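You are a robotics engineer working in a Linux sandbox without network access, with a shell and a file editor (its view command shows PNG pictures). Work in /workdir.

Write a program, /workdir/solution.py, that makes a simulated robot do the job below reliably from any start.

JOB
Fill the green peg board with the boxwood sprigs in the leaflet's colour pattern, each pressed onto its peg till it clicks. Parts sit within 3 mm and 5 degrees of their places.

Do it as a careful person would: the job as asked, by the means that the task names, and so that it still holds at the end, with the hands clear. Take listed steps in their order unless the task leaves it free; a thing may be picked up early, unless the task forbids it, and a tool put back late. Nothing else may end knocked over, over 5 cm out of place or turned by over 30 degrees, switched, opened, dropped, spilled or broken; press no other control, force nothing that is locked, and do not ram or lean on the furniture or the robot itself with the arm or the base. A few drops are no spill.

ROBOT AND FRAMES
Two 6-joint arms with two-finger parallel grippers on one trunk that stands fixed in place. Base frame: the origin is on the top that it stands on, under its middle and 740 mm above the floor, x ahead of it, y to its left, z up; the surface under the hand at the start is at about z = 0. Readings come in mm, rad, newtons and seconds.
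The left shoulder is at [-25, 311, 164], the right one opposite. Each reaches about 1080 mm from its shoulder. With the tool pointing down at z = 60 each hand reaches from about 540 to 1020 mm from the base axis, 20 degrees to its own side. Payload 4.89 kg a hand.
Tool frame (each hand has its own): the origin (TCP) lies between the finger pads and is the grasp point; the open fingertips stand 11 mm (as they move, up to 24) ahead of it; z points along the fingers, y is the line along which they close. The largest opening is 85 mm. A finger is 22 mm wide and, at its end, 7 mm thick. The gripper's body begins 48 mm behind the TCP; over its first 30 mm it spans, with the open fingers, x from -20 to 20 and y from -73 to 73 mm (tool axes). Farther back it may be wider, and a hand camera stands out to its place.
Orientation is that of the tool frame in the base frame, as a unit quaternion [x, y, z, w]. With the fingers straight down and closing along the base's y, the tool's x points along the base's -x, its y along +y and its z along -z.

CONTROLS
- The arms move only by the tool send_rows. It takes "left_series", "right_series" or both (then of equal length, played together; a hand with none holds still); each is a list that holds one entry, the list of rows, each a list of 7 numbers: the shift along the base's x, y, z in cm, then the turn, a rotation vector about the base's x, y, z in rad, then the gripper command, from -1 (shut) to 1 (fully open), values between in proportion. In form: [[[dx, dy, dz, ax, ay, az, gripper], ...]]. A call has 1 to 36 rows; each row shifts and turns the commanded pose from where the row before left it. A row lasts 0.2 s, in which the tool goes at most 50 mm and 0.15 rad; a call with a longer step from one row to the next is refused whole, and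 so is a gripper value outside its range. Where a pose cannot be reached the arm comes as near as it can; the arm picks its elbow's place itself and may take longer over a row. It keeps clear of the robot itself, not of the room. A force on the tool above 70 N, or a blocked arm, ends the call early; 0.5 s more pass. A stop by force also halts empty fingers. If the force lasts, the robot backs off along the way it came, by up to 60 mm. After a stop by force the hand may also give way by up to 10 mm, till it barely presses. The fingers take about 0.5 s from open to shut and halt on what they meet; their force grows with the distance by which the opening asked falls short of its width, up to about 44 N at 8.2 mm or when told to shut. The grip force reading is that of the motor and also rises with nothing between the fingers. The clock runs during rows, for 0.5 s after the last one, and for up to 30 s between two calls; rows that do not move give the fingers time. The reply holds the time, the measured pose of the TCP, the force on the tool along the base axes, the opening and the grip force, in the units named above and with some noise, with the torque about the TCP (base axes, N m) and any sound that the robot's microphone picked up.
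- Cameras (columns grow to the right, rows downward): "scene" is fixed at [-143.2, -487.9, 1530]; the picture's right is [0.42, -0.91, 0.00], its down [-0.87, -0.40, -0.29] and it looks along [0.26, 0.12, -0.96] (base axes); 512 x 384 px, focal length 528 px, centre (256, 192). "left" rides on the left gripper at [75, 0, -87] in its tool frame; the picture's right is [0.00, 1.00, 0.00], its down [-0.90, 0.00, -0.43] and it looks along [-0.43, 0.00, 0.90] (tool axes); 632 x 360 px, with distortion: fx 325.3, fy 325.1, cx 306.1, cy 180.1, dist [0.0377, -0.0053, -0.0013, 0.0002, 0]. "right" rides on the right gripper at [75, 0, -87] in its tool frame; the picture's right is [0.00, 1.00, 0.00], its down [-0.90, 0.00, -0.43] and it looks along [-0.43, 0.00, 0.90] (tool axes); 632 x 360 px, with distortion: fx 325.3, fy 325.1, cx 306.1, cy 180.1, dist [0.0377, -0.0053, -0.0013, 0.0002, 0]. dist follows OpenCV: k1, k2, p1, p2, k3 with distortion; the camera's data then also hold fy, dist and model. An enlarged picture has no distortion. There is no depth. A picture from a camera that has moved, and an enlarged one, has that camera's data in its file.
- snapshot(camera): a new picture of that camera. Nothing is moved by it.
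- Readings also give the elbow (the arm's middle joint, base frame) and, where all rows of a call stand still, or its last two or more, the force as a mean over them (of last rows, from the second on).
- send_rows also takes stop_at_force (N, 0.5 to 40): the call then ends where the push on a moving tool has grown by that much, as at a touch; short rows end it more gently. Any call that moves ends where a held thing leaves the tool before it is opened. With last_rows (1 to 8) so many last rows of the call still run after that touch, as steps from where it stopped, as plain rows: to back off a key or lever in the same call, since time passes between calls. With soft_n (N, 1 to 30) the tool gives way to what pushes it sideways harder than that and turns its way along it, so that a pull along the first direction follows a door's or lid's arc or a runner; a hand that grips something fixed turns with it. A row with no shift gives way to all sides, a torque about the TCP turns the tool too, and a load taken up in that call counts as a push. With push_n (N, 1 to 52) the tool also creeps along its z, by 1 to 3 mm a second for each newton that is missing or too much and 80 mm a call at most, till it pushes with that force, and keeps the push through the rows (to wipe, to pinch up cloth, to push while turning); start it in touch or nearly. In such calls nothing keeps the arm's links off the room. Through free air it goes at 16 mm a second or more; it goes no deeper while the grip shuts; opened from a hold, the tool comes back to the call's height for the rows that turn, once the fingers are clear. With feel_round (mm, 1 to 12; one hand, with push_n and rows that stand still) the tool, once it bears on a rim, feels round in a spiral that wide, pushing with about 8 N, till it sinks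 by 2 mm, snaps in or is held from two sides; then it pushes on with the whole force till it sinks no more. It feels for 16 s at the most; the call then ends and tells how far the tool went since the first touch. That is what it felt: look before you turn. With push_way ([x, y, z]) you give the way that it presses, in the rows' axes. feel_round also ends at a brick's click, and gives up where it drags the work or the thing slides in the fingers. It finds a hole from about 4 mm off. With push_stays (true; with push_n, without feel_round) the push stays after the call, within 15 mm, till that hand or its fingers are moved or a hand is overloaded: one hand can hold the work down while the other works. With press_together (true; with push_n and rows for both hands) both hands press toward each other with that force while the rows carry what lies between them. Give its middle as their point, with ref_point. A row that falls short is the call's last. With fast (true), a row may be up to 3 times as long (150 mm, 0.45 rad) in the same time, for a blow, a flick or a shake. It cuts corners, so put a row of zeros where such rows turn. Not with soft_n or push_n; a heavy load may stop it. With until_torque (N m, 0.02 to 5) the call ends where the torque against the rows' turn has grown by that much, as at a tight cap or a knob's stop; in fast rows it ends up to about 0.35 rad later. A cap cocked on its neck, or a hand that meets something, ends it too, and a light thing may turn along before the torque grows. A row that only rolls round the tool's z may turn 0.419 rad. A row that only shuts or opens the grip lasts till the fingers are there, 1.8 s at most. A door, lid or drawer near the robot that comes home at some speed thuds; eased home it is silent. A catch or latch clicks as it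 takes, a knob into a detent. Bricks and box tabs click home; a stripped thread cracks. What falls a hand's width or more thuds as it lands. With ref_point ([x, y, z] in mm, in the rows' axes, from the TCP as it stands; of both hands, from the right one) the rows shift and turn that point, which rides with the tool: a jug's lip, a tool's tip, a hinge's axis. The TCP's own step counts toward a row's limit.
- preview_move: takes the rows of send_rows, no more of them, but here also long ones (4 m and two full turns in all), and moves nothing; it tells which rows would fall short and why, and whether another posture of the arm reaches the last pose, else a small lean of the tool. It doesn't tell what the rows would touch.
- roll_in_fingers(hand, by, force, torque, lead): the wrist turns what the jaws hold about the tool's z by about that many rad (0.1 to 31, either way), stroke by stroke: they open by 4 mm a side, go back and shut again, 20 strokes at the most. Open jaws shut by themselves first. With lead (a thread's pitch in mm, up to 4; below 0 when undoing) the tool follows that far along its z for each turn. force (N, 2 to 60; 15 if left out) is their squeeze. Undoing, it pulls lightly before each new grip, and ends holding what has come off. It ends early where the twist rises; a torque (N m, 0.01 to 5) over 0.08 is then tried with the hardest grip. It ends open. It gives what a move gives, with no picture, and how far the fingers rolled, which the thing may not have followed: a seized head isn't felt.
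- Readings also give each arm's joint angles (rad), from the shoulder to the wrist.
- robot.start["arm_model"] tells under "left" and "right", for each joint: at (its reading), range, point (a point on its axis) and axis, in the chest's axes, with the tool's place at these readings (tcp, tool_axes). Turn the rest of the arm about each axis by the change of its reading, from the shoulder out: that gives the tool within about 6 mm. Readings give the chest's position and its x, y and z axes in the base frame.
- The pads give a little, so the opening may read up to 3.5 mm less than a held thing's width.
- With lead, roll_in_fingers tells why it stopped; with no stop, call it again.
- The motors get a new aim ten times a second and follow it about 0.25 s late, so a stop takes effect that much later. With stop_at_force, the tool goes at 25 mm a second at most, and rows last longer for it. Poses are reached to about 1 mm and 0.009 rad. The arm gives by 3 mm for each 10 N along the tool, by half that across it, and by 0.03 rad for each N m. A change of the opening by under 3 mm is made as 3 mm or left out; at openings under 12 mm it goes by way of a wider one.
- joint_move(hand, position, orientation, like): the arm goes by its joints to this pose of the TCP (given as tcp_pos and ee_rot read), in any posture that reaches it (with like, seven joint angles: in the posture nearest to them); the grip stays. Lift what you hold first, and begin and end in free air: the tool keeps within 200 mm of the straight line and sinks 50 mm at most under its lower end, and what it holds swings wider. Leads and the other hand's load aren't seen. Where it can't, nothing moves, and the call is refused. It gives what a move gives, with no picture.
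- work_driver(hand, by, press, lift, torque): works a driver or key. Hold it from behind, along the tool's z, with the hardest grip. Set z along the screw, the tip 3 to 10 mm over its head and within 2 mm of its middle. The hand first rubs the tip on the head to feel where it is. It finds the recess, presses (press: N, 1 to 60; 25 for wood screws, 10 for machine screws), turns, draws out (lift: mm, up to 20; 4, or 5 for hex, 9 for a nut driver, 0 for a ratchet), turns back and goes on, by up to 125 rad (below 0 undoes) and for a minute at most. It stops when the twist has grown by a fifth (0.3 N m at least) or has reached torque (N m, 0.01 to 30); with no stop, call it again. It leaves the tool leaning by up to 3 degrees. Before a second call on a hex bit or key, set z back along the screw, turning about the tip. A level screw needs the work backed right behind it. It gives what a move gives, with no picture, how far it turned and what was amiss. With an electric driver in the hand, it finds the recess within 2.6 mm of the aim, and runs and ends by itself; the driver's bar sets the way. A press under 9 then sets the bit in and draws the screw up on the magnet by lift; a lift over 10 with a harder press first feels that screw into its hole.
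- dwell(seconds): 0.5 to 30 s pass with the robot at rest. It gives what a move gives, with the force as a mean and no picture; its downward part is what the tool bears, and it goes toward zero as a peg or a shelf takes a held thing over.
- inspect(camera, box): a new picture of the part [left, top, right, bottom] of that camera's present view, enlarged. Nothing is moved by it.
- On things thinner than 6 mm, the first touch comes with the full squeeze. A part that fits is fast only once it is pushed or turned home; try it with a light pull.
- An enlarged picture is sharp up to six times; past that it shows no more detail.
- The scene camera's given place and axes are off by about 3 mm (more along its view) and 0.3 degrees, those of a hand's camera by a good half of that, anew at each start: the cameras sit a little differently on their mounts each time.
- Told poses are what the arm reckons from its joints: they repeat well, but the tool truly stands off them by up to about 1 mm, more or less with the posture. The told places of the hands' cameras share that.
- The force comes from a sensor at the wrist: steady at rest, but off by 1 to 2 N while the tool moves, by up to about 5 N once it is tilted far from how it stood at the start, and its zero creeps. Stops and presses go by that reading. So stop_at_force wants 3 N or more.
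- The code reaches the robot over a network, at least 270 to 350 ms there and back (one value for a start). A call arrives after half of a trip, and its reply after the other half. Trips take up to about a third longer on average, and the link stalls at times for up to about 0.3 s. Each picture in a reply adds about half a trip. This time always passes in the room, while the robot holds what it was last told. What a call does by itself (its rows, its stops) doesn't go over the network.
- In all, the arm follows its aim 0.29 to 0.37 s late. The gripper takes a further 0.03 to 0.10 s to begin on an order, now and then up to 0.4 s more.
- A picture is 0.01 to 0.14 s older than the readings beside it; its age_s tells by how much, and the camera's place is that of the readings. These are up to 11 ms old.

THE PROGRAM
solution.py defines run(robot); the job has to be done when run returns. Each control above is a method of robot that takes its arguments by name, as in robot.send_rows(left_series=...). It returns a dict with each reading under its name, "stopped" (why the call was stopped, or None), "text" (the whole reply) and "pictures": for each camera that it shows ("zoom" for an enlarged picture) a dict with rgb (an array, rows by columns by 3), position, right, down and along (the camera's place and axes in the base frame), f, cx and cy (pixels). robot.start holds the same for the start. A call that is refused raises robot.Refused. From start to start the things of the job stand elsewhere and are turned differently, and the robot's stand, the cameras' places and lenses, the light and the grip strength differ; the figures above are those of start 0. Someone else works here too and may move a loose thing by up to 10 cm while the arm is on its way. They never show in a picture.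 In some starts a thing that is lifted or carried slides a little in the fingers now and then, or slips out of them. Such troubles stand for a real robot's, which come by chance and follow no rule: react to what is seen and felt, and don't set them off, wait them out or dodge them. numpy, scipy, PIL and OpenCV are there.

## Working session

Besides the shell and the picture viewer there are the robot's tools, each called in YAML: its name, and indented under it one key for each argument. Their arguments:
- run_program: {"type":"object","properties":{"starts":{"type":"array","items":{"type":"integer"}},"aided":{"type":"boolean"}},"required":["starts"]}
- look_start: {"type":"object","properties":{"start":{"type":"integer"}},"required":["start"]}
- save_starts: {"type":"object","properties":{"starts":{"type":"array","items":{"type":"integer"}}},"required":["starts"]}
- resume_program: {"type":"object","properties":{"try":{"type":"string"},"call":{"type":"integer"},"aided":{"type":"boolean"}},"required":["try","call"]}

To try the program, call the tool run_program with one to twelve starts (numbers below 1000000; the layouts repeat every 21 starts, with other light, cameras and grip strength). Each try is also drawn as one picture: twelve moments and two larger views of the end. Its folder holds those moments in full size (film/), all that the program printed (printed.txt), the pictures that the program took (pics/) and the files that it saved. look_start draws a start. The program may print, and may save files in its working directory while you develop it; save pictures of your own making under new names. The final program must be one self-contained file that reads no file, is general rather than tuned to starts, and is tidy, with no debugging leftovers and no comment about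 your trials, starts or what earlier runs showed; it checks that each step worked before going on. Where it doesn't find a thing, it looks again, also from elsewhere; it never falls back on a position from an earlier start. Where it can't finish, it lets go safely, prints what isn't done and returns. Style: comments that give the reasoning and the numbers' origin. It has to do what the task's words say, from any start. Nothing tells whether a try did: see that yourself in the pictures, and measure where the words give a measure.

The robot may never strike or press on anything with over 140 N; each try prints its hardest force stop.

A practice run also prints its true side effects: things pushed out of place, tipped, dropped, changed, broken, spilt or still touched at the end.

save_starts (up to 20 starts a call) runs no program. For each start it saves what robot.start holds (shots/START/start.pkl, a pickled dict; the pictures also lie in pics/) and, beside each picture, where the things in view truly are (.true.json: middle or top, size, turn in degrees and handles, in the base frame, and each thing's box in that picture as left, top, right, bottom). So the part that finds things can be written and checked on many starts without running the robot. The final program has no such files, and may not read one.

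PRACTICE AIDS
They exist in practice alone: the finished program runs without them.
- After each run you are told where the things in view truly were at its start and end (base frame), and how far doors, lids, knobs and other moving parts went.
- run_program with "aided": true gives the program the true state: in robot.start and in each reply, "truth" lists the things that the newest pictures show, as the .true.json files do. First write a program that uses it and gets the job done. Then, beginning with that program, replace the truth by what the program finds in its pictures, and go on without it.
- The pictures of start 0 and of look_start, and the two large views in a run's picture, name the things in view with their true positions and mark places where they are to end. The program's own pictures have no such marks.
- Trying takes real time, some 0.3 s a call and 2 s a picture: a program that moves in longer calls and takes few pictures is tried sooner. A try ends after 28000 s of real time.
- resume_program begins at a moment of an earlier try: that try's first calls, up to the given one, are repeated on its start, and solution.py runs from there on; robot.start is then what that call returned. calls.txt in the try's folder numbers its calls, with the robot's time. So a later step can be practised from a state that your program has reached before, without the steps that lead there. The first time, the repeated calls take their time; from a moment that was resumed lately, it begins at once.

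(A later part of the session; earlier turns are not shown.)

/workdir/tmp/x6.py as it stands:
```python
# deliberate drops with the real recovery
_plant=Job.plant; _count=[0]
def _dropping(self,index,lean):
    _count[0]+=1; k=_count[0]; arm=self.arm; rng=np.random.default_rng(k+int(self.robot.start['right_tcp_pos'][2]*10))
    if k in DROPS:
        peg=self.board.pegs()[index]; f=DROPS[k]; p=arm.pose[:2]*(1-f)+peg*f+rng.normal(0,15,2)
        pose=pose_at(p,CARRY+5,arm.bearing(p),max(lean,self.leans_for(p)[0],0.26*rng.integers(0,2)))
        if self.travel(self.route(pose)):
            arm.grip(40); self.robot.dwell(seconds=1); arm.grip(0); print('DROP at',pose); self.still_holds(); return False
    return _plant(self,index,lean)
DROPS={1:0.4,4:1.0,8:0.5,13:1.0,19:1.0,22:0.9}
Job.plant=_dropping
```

```bash
cd /workdir; sed -i "s/'touch' in t.split('STOP')\[1\]/'as was asked' in t/" tmp/sum.py
python3 tmp/sum.py -q runs/025_start42 runs/025_start43 | cut -c1-900
```

```text
== runs/025_start42
 Board(  ([ 323.67, -343.74]), yaw= (-0.0006780791626102606)) Leaflet(  ([ 500.7 , -273.84]), yaw= (0.01500005945491011)) mount [-0.41 -2.29 3.75] [-0.24 0.06 0.06] ggggywygyygywygggg n=18 
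fill 12: Lwhite[313. 54.] T DROP at [ 288.41 -121.92   80.      0.92    0.26]
 GATHER S[[ 126.41 -173.92 21. ] tilt 124 az 165] STAND_UP S[[ 115.21 -189.92 21. ] tilt 124 az 120] liftTrue PUT S[[284.25 -93.16 24. ] tilt 48 az 75] liftTrue PUT S[[280.31 -95.67 23. ] tilt 0 az 0] Lwhite[279.31 -95.67] T lean0.00 dev [ 0.37 -0.29] probes1(0.2,0.1) snap@7.4
fill 13: Lyellow[ 633. -653.] T DROP at [ 289.53 -399.01   80.      0.09    0.26]
 GATHER S[[ 329.53 -403.01 33. ] tilt 124 az 30] STAND_UP S[[ 332.33 -401.81 37. ] tilt 124 az 30] liftTrue PUT S[[ 337.31 -158.21 21. ] tilt 124 az 75] liftTrue PUT S[[ 348.51 -103.05 24. ] tilt 48 az 15] liftTrue PUT S[[ 344.21 -100.47 23. ] tilt 0 az 0] Lyellow[ 341.21 -100.47] T lean0.00 dev [-0.28 1.24] probes1(0.2,-0.1) snap@21.4
fill 8: Lyellow[ 430. -544.] T DROP at [ 391.86 -428.15   80.     -0.02    0.  ]
 GATHER S[[ 389.86 -426.15 39. ] tilt 0 az 0] STAND_UP S[[ 389.46 -426.55 40.6 ] tilt 0 az 0] liftTrue PUT S[[ 421.77 -537.71 23. ] tilt 0 az 0] Lyellow[ 421.77 -538.71] T lean0.00 dev [0.19 0.46] probes1(-0.2,-0.2) snap@15.5
fill 16: Lgreen[ 80. 131.] T PUT Lgreen[199.18 99.56] T DROP at [ 236.84 -378.27   80.      0.23    0.26]
 GATHER S[] GATHER S[] GATHER S[] GATHER S[[ 166.84 -338.27 21. ] tilt 124 az 105] STAND_UP S[[ 152.44 -375.47 21. ] tilt 124 az 120] GATHER S[] Lgreen[ 421.21 -135.47] T lean0.26 dev [0.83 0.1 ] probes1(0.2,0.3) snap@4.1
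fill 14: Lgreen[551. 13.] T lean0.00 dev [1.2 0.26] probes7(1.1,-2.8) snap@12.7
fill 3: Lgreen[ 436.77 -660.71] T DROP at [ 432.15 -462.8    80.     -0.11    0.  ]
 GATHER S[[ 388.15 -548.8 21. ] tilt 124 az 45] STAND_UP S[[ 389.35 -548.8 21. ] tilt 124 az 45] liftTrue PUT S[[ 440.78 -556.91 24. ] tilt 48 az -45] liftTrue PUT S[[ 441.29 -557.89 23. ] tilt 0 az 0] Lgreen[ 444.29 -559.89] T lean0.00 dev [-0.57 1.52] probes1(0.6,0.5) snap@6.4
fill 1: Lgreen[ 154. -563.] T PUT Lgreen[ 221.95 -639.77] T DROP at [ 391.32 -337.66   80.      0.24    0.  ]
 GATHER S[] GATHER FIND_BOARD_AGAIN S[] GATHER S[[ 471.32 -109.66 24. ] tilt 48 az -30] STAND_UP S[[ 478.52 -113.66 21. ] tilt 124 az -75] liftTrue PUT S[[ 390.02 -128.29 21. ] tilt 124 az -75] STOP#1055: the force on the tool changed liftTrue PUT S[[ 369.04 -109.98 21. ] tilt 124 az 165] liftTrue PUT S[[ 355.44 -102.19 24. ] tilt 48 az 120] liftTrue PUT S[[360.6 -97.58 23. ] tilt 0 az 0] Lgreen[362.6 -95.58] T lean0.00 dev [-0.86 -0.32] probes19FAIL PUT GATHER S[] Lgreen[ 377.83 -141.85] T lean0.00 dev [-0.58 -0.27] probes7(1.6,-2.1) snap@5.3
fill 0: LFalse green[ 152. -378.] Lgreen[ 154. -378.] STAND_UP S[[ 155.2 -377.2 21. ] tilt 124 az 0] Lgreen[ 152. -375.] STAND_UP S[[ 156.8 -377. 21. ] tilt 124 az 0] Lgreen[ 154. -378.] STAND_UP S[[ 154. -380.4 21. ] tilt 124 az -15] GATHER S[] GATHER S[] GATHER S[] GATHER S[]
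 CHECK_BOARD
fill 0: LFalse green[ 154. -378.] Lgreen[ 153. -379.] STAND_UP S[[ 156.2 -376.6 21. ] tilt 124 az 0] LFalse green[ 154. -378.] Lgreen[ 154. -378.] STAND_UP S[[ 155.2 -379.2 21. ] tilt 124 az -15] GATHER S[] GATHER S[] GATHER S[] GATHER S[]
 CHECK_BOARD
 Not done: 1 of the 18 pegs have no sprig.
 REAL 1507 cpu 105
== runs/025_start43
 Board(  ([ 324.42, -445.45]), yaw= (0.0028358679749193897)) Leaflet(  ([ 523.33, -358.54]), yaw= (0.004811895189145689)) mount [-0.85 -0.36 2.45] [0.02 0.09 0.09] ggggywygyygywygggg n=18 
fill 12: Lwhite[ 330. -229.] T DROP at [ 317.47 -311.25   80.      0.4     0.26]
 GATHER S[[ 263.47 -185.25 21. ] tilt 124 az -120, [ 273.47 -205.25 24. ] tilt 48 az 120] STAND_UP S[[ 260.67 -180.05 24. ] tilt 48 az 165] STOP#92: the force on the tool changed liftTrue PUT S[[ 277.33 -164.88 23. ] tilt 0 az 0] STAND_UP S[] Lwhite[ 274.33 -165.88] T lean0.00 dev [ 0.2 -0.26] probes3(0.7,2.1) snap@6.2
fill 11: Lyellow[ 496. -840.] T DROP at [ 273.75 -388.44   80.      0.15    0.26]
 GATHER S[[ 171.75 -418.44 23. ] tilt 0 az 0] STAND_UP S[[ 174.15 -415.24 21. ] tilt 124 az 75] GATHER S[] GATHER S[] GATHER S[[ 177.75 -418.44 24. ] tilt 48 az -30] STAND_UP S[[ 174.95 -415.64 21. ] tilt 124 az 75] GATHER S[[ 191.75 -426.44 24. ] tilt 48 az 45] STAND_UP S[[ 175.75 -416.84 21. ] tilt 124 az 75] Lyellow[ 651. -738.] T lean0.00 dev [1.42 0.7 ] probes1(-0.7,-0.4) snap@6.7
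fill 9: Lyellow[ 255. -803.] T DROP at [ 279.59 -656.98   80.     -0.82    0.26]
 GATHER S[[ 251.59 -592.98 24. ] tilt 48 az -150, [ 303.59 -598.98 21. ] tilt 124 az -90] STAND_UP S[[ 259.19 -590.98 21. ] tilt 124 az 30] liftTrue PUT S[[ 301.55 -683.18 21. ] tilt 124 az -150] liftTrue PUT S[[ 295.22 -743.93 21. ] tilt 124 az -135] liftTrue PUT S[[ 292.32 -753.79 24. ] tilt 48 az -90] liftTrue PUT S[[ 300.72 -761.24 23. ] tilt 0 az 0] STAND_UP S[] Lyellow[ 300.72 -760.24] T lean0.00 dev [0.68 0.76] probes1(-0.7,0.6) snap@8.1
fill 6: Lyellow[ 173. -419.] STAND_UP S[[ 176.6 -416.6 21. ] tilt 124 az 75, [ 223.4 -385.8 67.2] tilt 48 az -45, [ 202.2 -478.2 64.2] tilt 124 az -120] Lyellow[ 174. -420.] STAND_UP S[[ 175.6 -416. 21. ] tilt 124 az 75] Lyellow[ 174. -418.] STAND_UP S[[ 174.4 -416.4 21. ] tilt 124 az 75] Lyellow[ 175. -420.] STAND_UP S[[ 173.4 -414.4 21. ] tilt 124 az 75] GATHER S[] GATHER S[] GATHER S[] GATHER S[]
fill 14: Lgreen[ 226. -627.] T DROP at [ 226.12 -373.65   80.      0.27    0.26]
 GATHER S[] GATHER S[] GATHER S[[ 72.12 -255.65 21. ] tilt 124 az 30] STAND_UP S[[ 80.12 -251.65 21. ] tilt 124 az 105] liftTrue PUT S[[ 332.76 -139.86 24. ] tilt 48 az 105] liftTrue PUT S[[ 341.16 -141. 23. ] tilt 0 az 0] Lgreen[ 343.16 -139. ] T lean0.26 dev [ 0.07 -1.09] probes1(-0.1,0.6) snap@6.2
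fill 7: Lgreen[ 64. -673.] T lean0.00 FIND_BOARD_AGAIN dev [ 0.73 -0.68] probes1(-0.3,-0.1) snap@15.0
fill 2: Lgreen[ 401. -709.] T DROP at [ 405.54 -473.51   80.     -0.15    0.  ]
 GATHER S[[ 471.54 -577.51 21. ] tilt 124 az 165, [ 479.54 -527.51 21. ] tilt 124 az -45] STAND_UP S[[ 471.94 -574.31 21. ] tilt 124 az 150] liftTrue PUT S[[ 465.09 -639.72 24. ] tilt 48 az 180] liftTrue PUT S[[ 460.14 -638.84 23. ] tilt 0 az 0] STAND_UP S[] Lgreen[ 462.14 -641.84] T lean0.00 dev [-0.11 -1.64] probes1(-0.7,0.3) snap@9.0
fill 3: Lgreen[234.16 -79. ] T DROP at [ 411.76 -484.31   80.     -0.18    0.  ]
 GATHER S[] GATHER FIND_BOARD_AGAIN S[] GATHER S[] GATHER S[] GATHER S[[ 459.76 -788.31 24. ] tilt 48 az -15] STAND_UP S[[ 463.76 -793.11 24. ] tilt 48 az -45] liftTrue PUT S[[ 459.41 -802.78 23. ] tilt 0 az 0] Lgreen[ 461.41 -805.78] T lean0.00 dev [-0.79 -0.49] probes1(0.4,0.3) snap@7.1
 CHECK_BOARD
fill 6: Lyellow[ 173. -419.] STAND_UP S[[ 174.2 -415.4 21. ] tilt 124 az 75] Lyellow[ 173. -420.] STAND_UP S[[ 172.2 -414.4 21. ] tilt 124 az 75] Lyellow[ 175. -419.] STAND_UP S[[ 173.4 -415. 21. ] tilt 124 az 75] Lyellow[ 173. -420.] STAND_UP S[[ 170.2 -413.6 21. ] tilt 124 az 75] GATHER S[] GATHER S[] GATHER S[] GATHER S[]
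 CHECK_BOARD
 Not done: 1 of the 18 pegs have no sprig.
 REAL 1393 cpu 114
```

View /workdir/runs/025_start43/film.png

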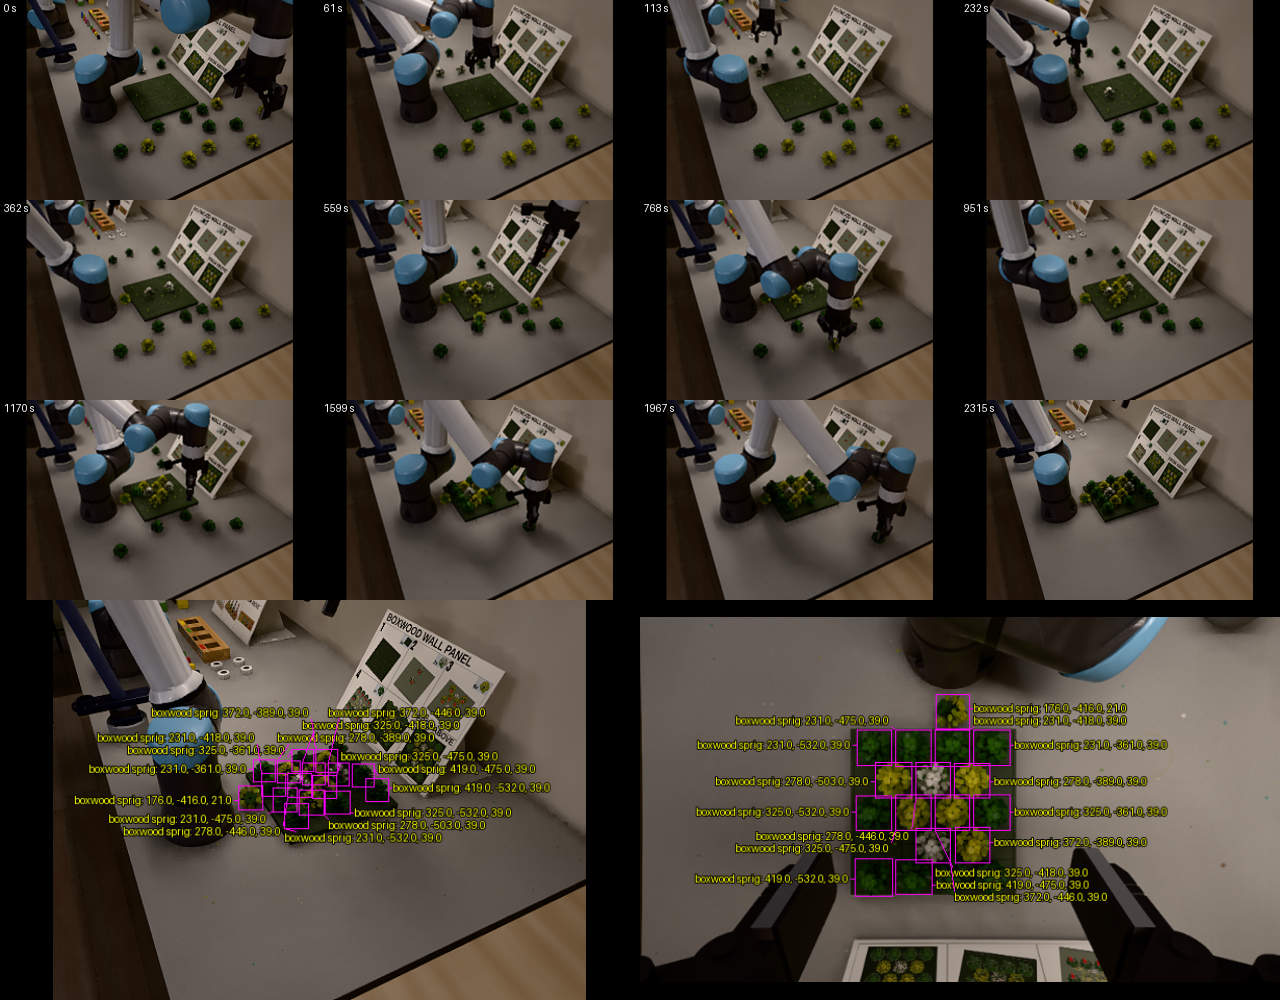

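```bash
cd /workdir; cat build.sh; wc -l src/*.py
```

```text
#!/bin/sh
# build.sh [dev]: src/*.py -> solution.py
cd /workdir; cat src/a_vision.py src/b_arm.py src/c_job.py > solution.py
[ "$1" = dev ] && cat src/z_debug.py $2 >> solution.py
python3 -m py_compile solution.py && rm -rf __pycache__ && wc -l solution.py
  419 src/a_vision.py
  195 src/b_arm.py
  731 src/c_job.py
   56 src/z_debug.py
 1401 total
```

```bash
cd /workdir; cat src/c_job.py | sed -n 1,420p
```

```text
CARRY = 75.0                    # foot height on the way: over the sprigs on the board, which end at 62
HOVER = 85.0                    # foot height for close pictures
HIGH = 345.0                    # over the leaflet
APPROACH_OPENING = 48.0         # 12 mm a side round the top, and still clear of the neighbours
LOOSE_OPENING = 38.0
BODY_OPENING = 64.0             # 7 mm a side round the leaves
STIFFNESS = 3.0                 # of the arm along the tool, in N/mm
PRESS_LIMIT = 50.0              # push fits need up to 45 N
LEANS = np.radians([0, 15, 28, 38, 50, 62])     # past 62 degrees the hand would brush other sprigs
# How near the arm's base axis a sprig can be gripped with these leans, from the robot's previews.
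NEAREST = (205, 162, 128, 120, 115, 111)
TURNING_ROOM = 232.0            # nearer than this the upright hand can't turn freely
BASE_ROOM = 138.0               # nearer than 123 a sprig catches on the base as it is lifted or lowered
# Survey poses (x and y from the arm's base, yaw and lean in degrees). At a lean of 25 degrees
# the camera looks straight down. The second set looks past whatever hid a sprig in the first.
SURVEYS = (((270, 0, 0, 25), (330, -290, -10, -8), (10, -270, -88, 25), (50, 270, 80, 25),
            (170, 470, 65, 15), (210, 560, 60, 5), (330, 430, 10, -8)),
           ((330, 560, 20, -15), (170, 400, 100, -5), (200, 200, 45, 25), (300, 130, 0, 10),
            (300, -130, 0, 10), (200, -200, -45, 25), (340, -380, 0, -18), (90, -370, -75, 15)))
# The socket finds the peg from about 1.8 mm off, so tries 2.4 mm apart leave no gap.
SEARCH = [np.zeros(2)] + [radius * heading(2 * np.pi * k / count)
                          for radius, count in ((2.4, 6), (4.6, 12)) for k in range(count)]


class Job:
    def __init__(self, robot):
        self.robot = robot
        self.arm = Arm(robot, "right")
        self.gain = np.ones(3, np.float32)
        self.mount = np.zeros(6)
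        self.leaflet = None
        self.board = None
        self.pattern = []
        self.filled = set()
        self.sprigs = []                # the loose ones
        self.table = []                 # places where things were seen to stand
        self.blanks = []                # places where a close look found no sprig
        self.falls = []                 # places over which a sprig left the fingers
        self.foot = None                # of the held sprig, in the tool frame

    # ---- Moving among the things

    def room_to_base(self, place, lean):
        return self.arm.radius(place) - np.interp(lean, LEANS, NEAREST)

    def leans_for(self, place):
        """The leans that leave some room to the arm's base, the least first."""
        return [lean for lean in LEANS[:-1] if self.room_to_base(place, lean) > 8] + [LEANS[-1]]

    def any_leans(self, place):
        """These and two leans the other way, which keep the hand off the wall or the leaflet."""
        return sorted(self.leans_for(place) + list(-LEANS[1:3]), key=abs)

    def standing(self):
        """The feet of the sprigs that are known to stand on the table or on their pegs."""
        planted = at_height(self.board.pegs()[list(self.filled)], BOARD_TOP)
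        return np.vstack([planted] + [at_height(sprig.place, 0) for sprig in self.sprigs])

    def is_clear(self, pose):
        """Whether the hand, and a sprig in it, keep off the leaflet, the wall, the arm's base and,
        but for the fingers, the standing sprigs."""
        balls = self.arm.balls(pose)
        if balls is None or self.room_to_base(pose, pose[4]) < 0:
            return False
        if self.leaflet is None:
            return True
        centres, radii = balls
        if pose[2] < CARRY / 2:
            gaps = np.linalg.norm(centres[:, None] - self.standing() - (0, 0, 22), axis=-1) - radii[:, None]
            if (gaps[radii > 20] < 22).any():
                return False
        # The wall lies somewhere beyond the farthest thing that stands on the table.
        wall = max(place[0] for place in self.table)
        sprig = pose[:3] + (0, 0, SPRIG_HEIGHT / 2)
        return ((self.leaflet.distance(centres) > radii + 8).all() and (centres[:, 0] + radii < wall).all()
                and (pose[2] < HOVER / 2 or self.leaflet.distance(sprig) > SPRIG_RADIUS + 3))

    def is_clear_along(self, start, path):
        return all(map(self.is_clear, steps_along(start, path, 20, 0.2)))

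    def in_the_open(self, pose):
        """The nearest pose that is well away from the arm's base, the mast and the leaflet."""
        place = pose[:2]
        if self.arm.radius(pose) < 280:
            place = self.arm.base + 280 * heading(self.arm.bearing(pose))
        elif self.leaflet is not None:
            place = (np.clip(pose[0], 230, self.leaflet.footprint()[:, 0].min() - 110), pose[1])
        return pose_at(place, *pose[2:])

    def route(self, goal, then=()):
        """A path to the goal that is clear and in reach, as are the poses that follow it; or None."""
        start = raised(self.arm.pose, max(self.arm.pose[2], CARRY))
        end = raised(goal, max(goal[2], CARRY))
        leave, enter = self.in_the_open(start), self.in_the_open(end)
        hub = pose_at(self.arm.base + (290, 0), max(start[2], end[2]), 0, 0)
        for vias in ([], [enter], [leave], [leave, enter], [leave, hub, enter],
                     [raised(start, HIGH), raised(hub, HIGH), raised(end, HIGH)]):
            path = [start] * bool(start[2] > self.arm.pose[2]) + vias + [end] + [goal] * bool(end[2] > goal[2])
            if self.is_clear_along(start, vias + [end]):
                snag = self.arm.snag(path + list(then))
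                if snag is None:
                    return path
                if np.linalg.norm(snag[:2] - goal[:2]) < 1:
                    break               # the trouble is at the goal itself, whatever the way there
        return None

    def travel(self, path):
        """Follow a route, more slowly with a sprig so that it would not fly far if it slipped."""
        arrived = path is not None and self.arm.arrive(path, 44 if self.foot is None else 30)
        self.still_holds()
        return arrived

    def still_holds(self):
        if self.foot is not None and self.arm.width() < 10:
            self.foot = None
            self.falls.append(self.arm.pose[:2])
        return self.foot is not None

    # ---- Looking

    def view(self):
        picture = self.robot.snapshot(camera="right")["pictures"]["right"]
        return View(picture, self.gain, self.mount, holding=self.foot is not None)

    def view_from(self, pose):
        if self.foot is None:
            self.arm.opening = FULLY_OPEN
        return self.view() if self.travel(self.route(pose)) else None

    def view_of(self, point, height=HOVER, angle=np.radians(18), leans=(0, 15, 28, -12), yaw=0.0):
        """A picture of a point, from the first pose that is clear and has a free sight."""
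        yaws = self.arm.bearing(point) + np.array(sorted(np.radians(range(-90, 91, 30)), key=lambda k: abs(k - yaw)))
        poses = [sighting(point, z, yaw, lean, angle)
                 for z in (height, height + 70) for lean in np.radians(leans) for yaw in yaws]
        rim = point + at_height([SPRIG_RADIUS * heading(k) for k in range(7)], 0)
        tries = 0
        for pose in poses:
            tcp, turn = tool_frame(pose)
            if self.is_clear(pose) and not self.leaflet.hides(tcp + turn.apply(CAMERA), rim).any():
                view = self.view_from(pose)
                tries += 1
                if view is not None or tries == 8:
                    return view
        return None

    def stereo_views(self, point, height):
        """Pictures from nearly straight over a point, about a sixth of their distance apart."""
        first = self.view_of(point, height, np.radians(18), leans=(18, 0, 32, -12))
        if first is None:
            return []
        middle, spread = self.arm.pose, (first.eye[2] - point[2]) / 6
        poses = [pose_at(middle[:2] + spread * heading(middle[3] + k * np.pi / 2), *middle[2:]) for k in range(4)]
        views = [self.view_from(pose) for pose in poses if self.is_clear(pose)]
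        return [first] + [view for view in views if view is not None]

    def survey_pose(self, x, y, yaw, lean):
        return pose_at(self.arm.base + (x, y), HIGH, *np.radians([yaw, lean]))

    def survey(self, poses):
        views = (self.view_from(self.survey_pose(*pose)) for pose in poses)
        return [view for view in views if view is not None]

    def read_leaflet(self):
        for y, yaw in ((20, 0), (150, 0), (-110, 0), (300, 10), (-220, -10), (150, 30)):
            view = self.view_from(raised(self.survey_pose(270, y, yaw, -20), HIGH - 60))
            leaflet = view and find_leaflet(view)
            if leaflet:
                self.leaflet = leaflet
                self.table += list(leaflet.footprint())
                self.pattern = read_pattern(view, leaflet)
                return
        raise GiveUp("the leaflet was not found")

    def note_sprigs(self, view, middle, half, step):
        """Bring the list of loose sprigs up to date with a picture; gives those that it shows."""
        shown = []
        for new in find_sprigs(view, self.leaflet, middle, half, step):
            if any(np.linalg.norm(new.place - peg) < 30 for peg in self.board.pegs()[list(self.filled)]):
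                continue
            known = [old for old in self.sprigs if np.linalg.norm(old.place - new.place) < 32]
            if known:
                known[0].place, known[0].colour, known[0].score = new.place, new.colour, new.score
            else:
                new.failures = sum(np.linalg.norm(new.place - blank) < 25 for blank in self.blanks)
                self.sprigs.append(new)
            shown.append(known[0] if known else new)
            self.table.append(new.place + (SPRIG_RADIUS - 8, 0))
        return shown

    def note_survey(self, views):
        for view in views:
            self.note_sprigs(view, self.arm.base + (300, 140), 630, 2.0)

    def sight_pegs(self, view, board, reach):
        """The free pegs that a picture shows from no more than 35 degrees off the vertical."""
        near = [(index, peg) for index, peg in enumerate(board.pegs()) if index not in self.filled
                and np.linalg.norm(peg - view.eye[:2]) < 0.7 * (view.eye[2] - BOARD_TOP)]
        found = {index: find_peg(view, peg, reach) for index, peg in near}
        return {index: place for index, place in found.items() if place is not None}

    def fit_board(self, board, views, reach, calibrate):
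        """Fit the peg lattice, and if asked the camera's mount, to pictures; None if it won't fit."""
        seen = [(view, index, view.slopes(at_height(place, BOARD_TOP)))
                for view in views for index, place in self.sight_pegs(view, board, reach).items()]
        if len(seen) < (20 if calibrate else 1):
            return None

        def misfit(guess):
            """Each term over its expected error: 0.001 rad a peg, 2 mm and 0.004 rad for the mount."""
            pegs = at_height(Board(guess[:2], guess[2]).pegs(), BOARD_TOP)
            mount = guess[3:] if calibrate else self.mount
            for view in views:
                view.set_mount(mount)
            errors = [(view.slopes(pegs[index]) - slopes) / 0.001 for view, index, slopes in seen]
            return np.r_[np.ravel(errors), (guess[2] - board.yaw) / 0.03, guess[3:6] / 2, guess[6:] / 0.004]

        fit = least_squares(misfit, np.r_[board.place, board.yaw, np.zeros(6)], loss="soft_l1",
                            x_scale=[1, 1, 0.01, 1, 1, 1, 0.005, 0.005, 0.005])
        if np.median(abs(fit.fun[:-7])) > 3:
            return None
        if calibrate:
            self.mount = fit.x[3:]
        return Board(fit.x[:2], fit.x[2])

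    def set_up(self, views):
        """Find the board and calibrate the camera: the error of its mount turns with the hand."""
        outline = find_board(views, self.leaflet, self.arm.base + (300, 80))
        if outline is None:
            return False
        spot = self.in_the_open(pose_at(outline.place, HOVER, 0, 0))
        views = [self.view_from(pose_at(spot, z, self.arm.bearing(spot) + yaw, 0))
                 for z, yaw in ((HOVER + 50, -2.5), (HOVER, -1.6), (HOVER + 50, -0.5), (HOVER, 0.5), (HOVER, 1.7))]
        views = [view for view in views if view is not None]
        # Of the square's four turns, those two face the reader; only one has its pegs in the lattice.
        quarter = np.pi / 2
        first = self.leaflet.yaw - quarter + (outline.yaw - self.leaflet.yaw) % quarter
        boards = [Board(outline.place, yaw) for yaw in (first, first + quarter)]
        board = max(boards, key=lambda board: sum(len(self.sight_pegs(view, board, 10)) for view in views))
        self.board = self.fit_board(board, views, 10, calibrate=True)
        return self.board is not None

    def find_board_again(self):
        """The board is not where it was: take its outline from above, then its free pegs."""
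        middle = at_height(self.board.place, BOARD_TOP)
        for shifts in (((0, 0), (70, 0)), ((-60, 60), (0, -90), (90, 0))):
            views = [self.view_of(middle + (*shift, 0), HIGH, np.radians(10)) for shift in shifts]
            outline = find_board([view for view in views if view], self.leaflet, self.board.place)
            if outline:
                turn = (outline.yaw - self.board.yaw + np.pi / 4) % (np.pi / 2) - np.pi / 4
                # The outline is good to about 4 mm, so within that the earlier measure stands.
                moved = np.linalg.norm(outline.place - self.board.place) + 100 * abs(turn) > 6
                board = Board(outline.place, self.board.yaw + turn) if moved else self.board
                self.board = self.fit_board(board, [view for view in views if view], 10, calibrate=False) or board
                return

    def make_room(self):
        """Slide the board by a peg if its near row is too close to the arm's base."""
        for _ in range(2):
            pegs = self.board.pegs()
            lack = BASE_ROOM + 3 - min(map(self.arm.radius, pegs))
            if lack < 8:
                return
            # Drawn by a peg on the line through its middle, and ahead of it, the board doesn't turn.
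            bearing = self.arm.bearing(self.board.place)
            peg = min(pegs, key=lambda peg: np.linalg.norm(peg - self.board.place - 50 * heading(bearing)))
            for pose in self.grips(peg, BOARD_TOP + 3 - GRIP_HEIGHT, self.leans_for(peg)):
                end = pose_at(peg + lack * heading(bearing), *pose[2:])
                path = self.route(raised(pose, 10), then=[pose, end]) if self.is_clear(end) else None
                if path is not None:
                    self.arm.opening = LOOSE_OPENING
                    if self.travel(path) and self.arm.move([pose], step=5, stop_at_force=8):
                        self.arm.grip(0)
                        self.arm.move([end], step=3)
                    self.back_off()
                    self.find_board_again()
                    break

    # ---- Gripping

    def grips(self, place, z, leans):
        """Clear gripping poses at a place, those first that face away from the arm's base."""
        for lean in leans:
            # Near the base there is room only for a hand that points at it.
            spread = 120 if self.arm.radius(place) > TURNING_ROOM else 15
            for yaw in np.radians(10 + np.array(sorted(range(-spread, spread + 1, 15), key=abs))):
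                pose = pose_at(place, z, self.arm.bearing(place) + yaw, lean)
                if self.is_clear(pose) and self.is_clear_along(pose, [raised(pose, CARRY)]):
                    yield pose

    def crossed_grips(self, place, z, lean):
        """Pairs of an upright first squeeze and a final grip at right angles to it."""
        if self.arm.radius(place) < TURNING_ROOM:
            return
        for grip in self.grips(place, z, [lean]):
            for turn in (-np.pi / 2, np.pi / 2):
                squeeze = pose_at(place, z, grip[3] + turn, 0)
                if self.is_clear_along(raised(squeeze, CARRY), [squeeze, grip]):
                    yield [squeeze, grip]

    def has_room(self, place, lean):
        return next(self.crossed_grips(place, 0, lean), None) is not None

    def pinch(self):
        """Shut the fingers; whether they have a sprig's top between them."""
        return 13 < self.arm.grip(0) < TOP_WIDTH - 2

    def back_off(self):
        """Let go, rise, and forget the hold."""
        self.foot = None
        if self.arm.opening == 0:
            self.arm.grip(LOOSE_OPENING if self.arm.width() < TOP_WIDTH + 3 else BODY_OPENING)
        self.arm.arrive([raised(self.arm.pose, max(self.arm.pose[2], HOVER))])

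    def approach(self, choices, above=22):
        """The first choice of gripping poses that is in reach, and the path to a place above them."""
        for _, poses in zip(range(16), choices):
            path = self.route(raised(poses[0], poses[0][2] + above), then=poses + [raised(poses[-1], CARRY)])
            if path is not None:
                return path, poses
        return None

    def take(self, sprig, path, poses):
        """Grip a sprig by its top; each of the poses centres it along one line."""
        arm = self.arm
        arm.opening = APPROACH_OPENING
        if not (self.travel(path) and arm.move(poses[:1], step=5, stop_at_force=8)):
            self.back_off()
            return False
        lines = []
        for pose in poses:
            if lines:
                arm.grip(LOOSE_OPENING)
            if not ((not lines or arm.move([pose])) and self.pinch()):
                self.back_off()
                return False
            # The top now lies in the plane midway between the pads.
            lines.append((heading(pose[3] + np.pi / 2), arm.where(foot_in_tool(pose[4], SHOULDER + 7))[:2]))
        if len(lines) == 1:
            lines.append((heading(pose[3]), sprig.place))
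        axis = np.linalg.solve([normal for normal, _ in lines], [normal @ point for normal, point in lines])
        tcp, turn = arm.measured()
        self.foot = turn.inv().apply(at_height(axis, pose[2]) - tcp) * (1, 0, 1)
        self.sprigs.remove(sprig)
        self.draw_from_base()
        return True

    def draw_from_base(self):
        """Take a sprig that was gripped at the foot of the arm's base outward before it is lifted."""
        low = raised(self.arm.pose, self.arm.pose[2] + 3)
        lack = BASE_ROOM - self.arm.radius(low)
        if lack > 0:
            end = pose_at(low[:2] + lack * heading(self.arm.bearing(low)), *low[2:])
            self.arm.move([low, end], step=5, stop_at_force=8)

    def free_spots(self, near):
        """Places with room for the hand, between things that stand on the table, nearest first."""
        hull = cv2.convexHull(np.array(self.table, np.float32))
        spots = [spot for spot in grid_round(self.arm.base + (260, 80), 500, 20).reshape(-1, 2)
                 if 270 < self.arm.radius(spot) < 600 and spot[0] > 160 and self.board.distance(spot) > 55
                 and self.leaflet.distance(at_height(spot, 0)) > 90 and np.linalg.norm(spot) > 220
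                 and cv2.pointPolygonTest(hull, tuple(map(float, spot)), True) > 0
                 and all(np.linalg.norm(spot - sprig.place) > 75 for sprig in self.sprigs)]
        return sorted(spots, key=lambda spot: np.linalg.norm(spot - near[:2]))

    def put_down(self, lean, next_lean=0.0):
        """Set the held sprig on the table where it can be gripped afresh with next_lean; gives
        the place, or None if it fell."""
        tried = []
        for spot in self.free_spots(self.arm.pose):
            if len(tried) == 8 or not self.still_holds():
                break
            if any(np.linalg.norm(spot - other) < 60 for other in tried):
                continue
            z = tool_turn(0, lean).apply(foot_in_tool(lean) - self.foot)[2]
            pose = next(self.grips(spot, z, [lean]), None)
            # The sprig will be found a little off the spot, so there has to be room to spare.
            if pose is None or not self.has_room(spot, next_lean) or not self.has_room(spot + (10, 0), next_lean):
                continue
            tried.append(spot)
            if not self.travel(self.route(raised(pose, CARRY), then=[pose])):
                continue
            # A touch higher up than a slid sprig could explain means that something is in the way.
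            self.arm.move([raised(pose, z - 3)], step=5, stop_at_force=6)
            if self.still_holds() and self.arm.pose[2] < z + 14:
                place = self.arm.where(self.foot)[:2]
                self.back_off()
                return place
            self.arm.arrive([raised(pose, CARRY)])
        if self.still_holds():
            raise GiveUp("there is no free place to put a sprig down")
        return None

    def put_aside(self, sprig, next_lean):
        """Stand a sprig that is held by its top on the table again; False if it fell."""
        sprig.place = self.put_down(self.arm.pose[4], next_lean)
        if sprig.place is not None:
            self.sprigs.append(sprig)
        return sprig.place is not None

    def look_closely(self, sprig):
        """Measure a sprig anew just before gripping it, since someone may have moved it."""
        yaw = np.radians((0, 60, -60, 90)[sprig.failures % 4])      # past whatever misled the last look
        view = self.view_of(at_height(sprig.place, OUTLINE_HEIGHT), yaw=yaw)
        if view is None:
            return False
        if sprig not in self.note_sprigs(view, sprig.place, 130, 1.0):
            self.sprigs.remove(sprig)
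            self.blanks.append(sprig.place)
            return False
        return True

    def choose(self, colour, lean):
        """A loose sprig of this colour, by preference one that can be gripped as needed."""
        searches = [lambda: None] + [lambda poses=poses: self.note_survey(self.survey(poses)) for poses in SURVEYS]
        searches += [lambda place=place: self.gather(place) for place in [self.board.place] + self.blanks[-3:]]
        for search in searches:
            search()
            sprigs = [sprig for sprig in self.sprigs if sprig.colour == colour and sprig.failures < 4]
```

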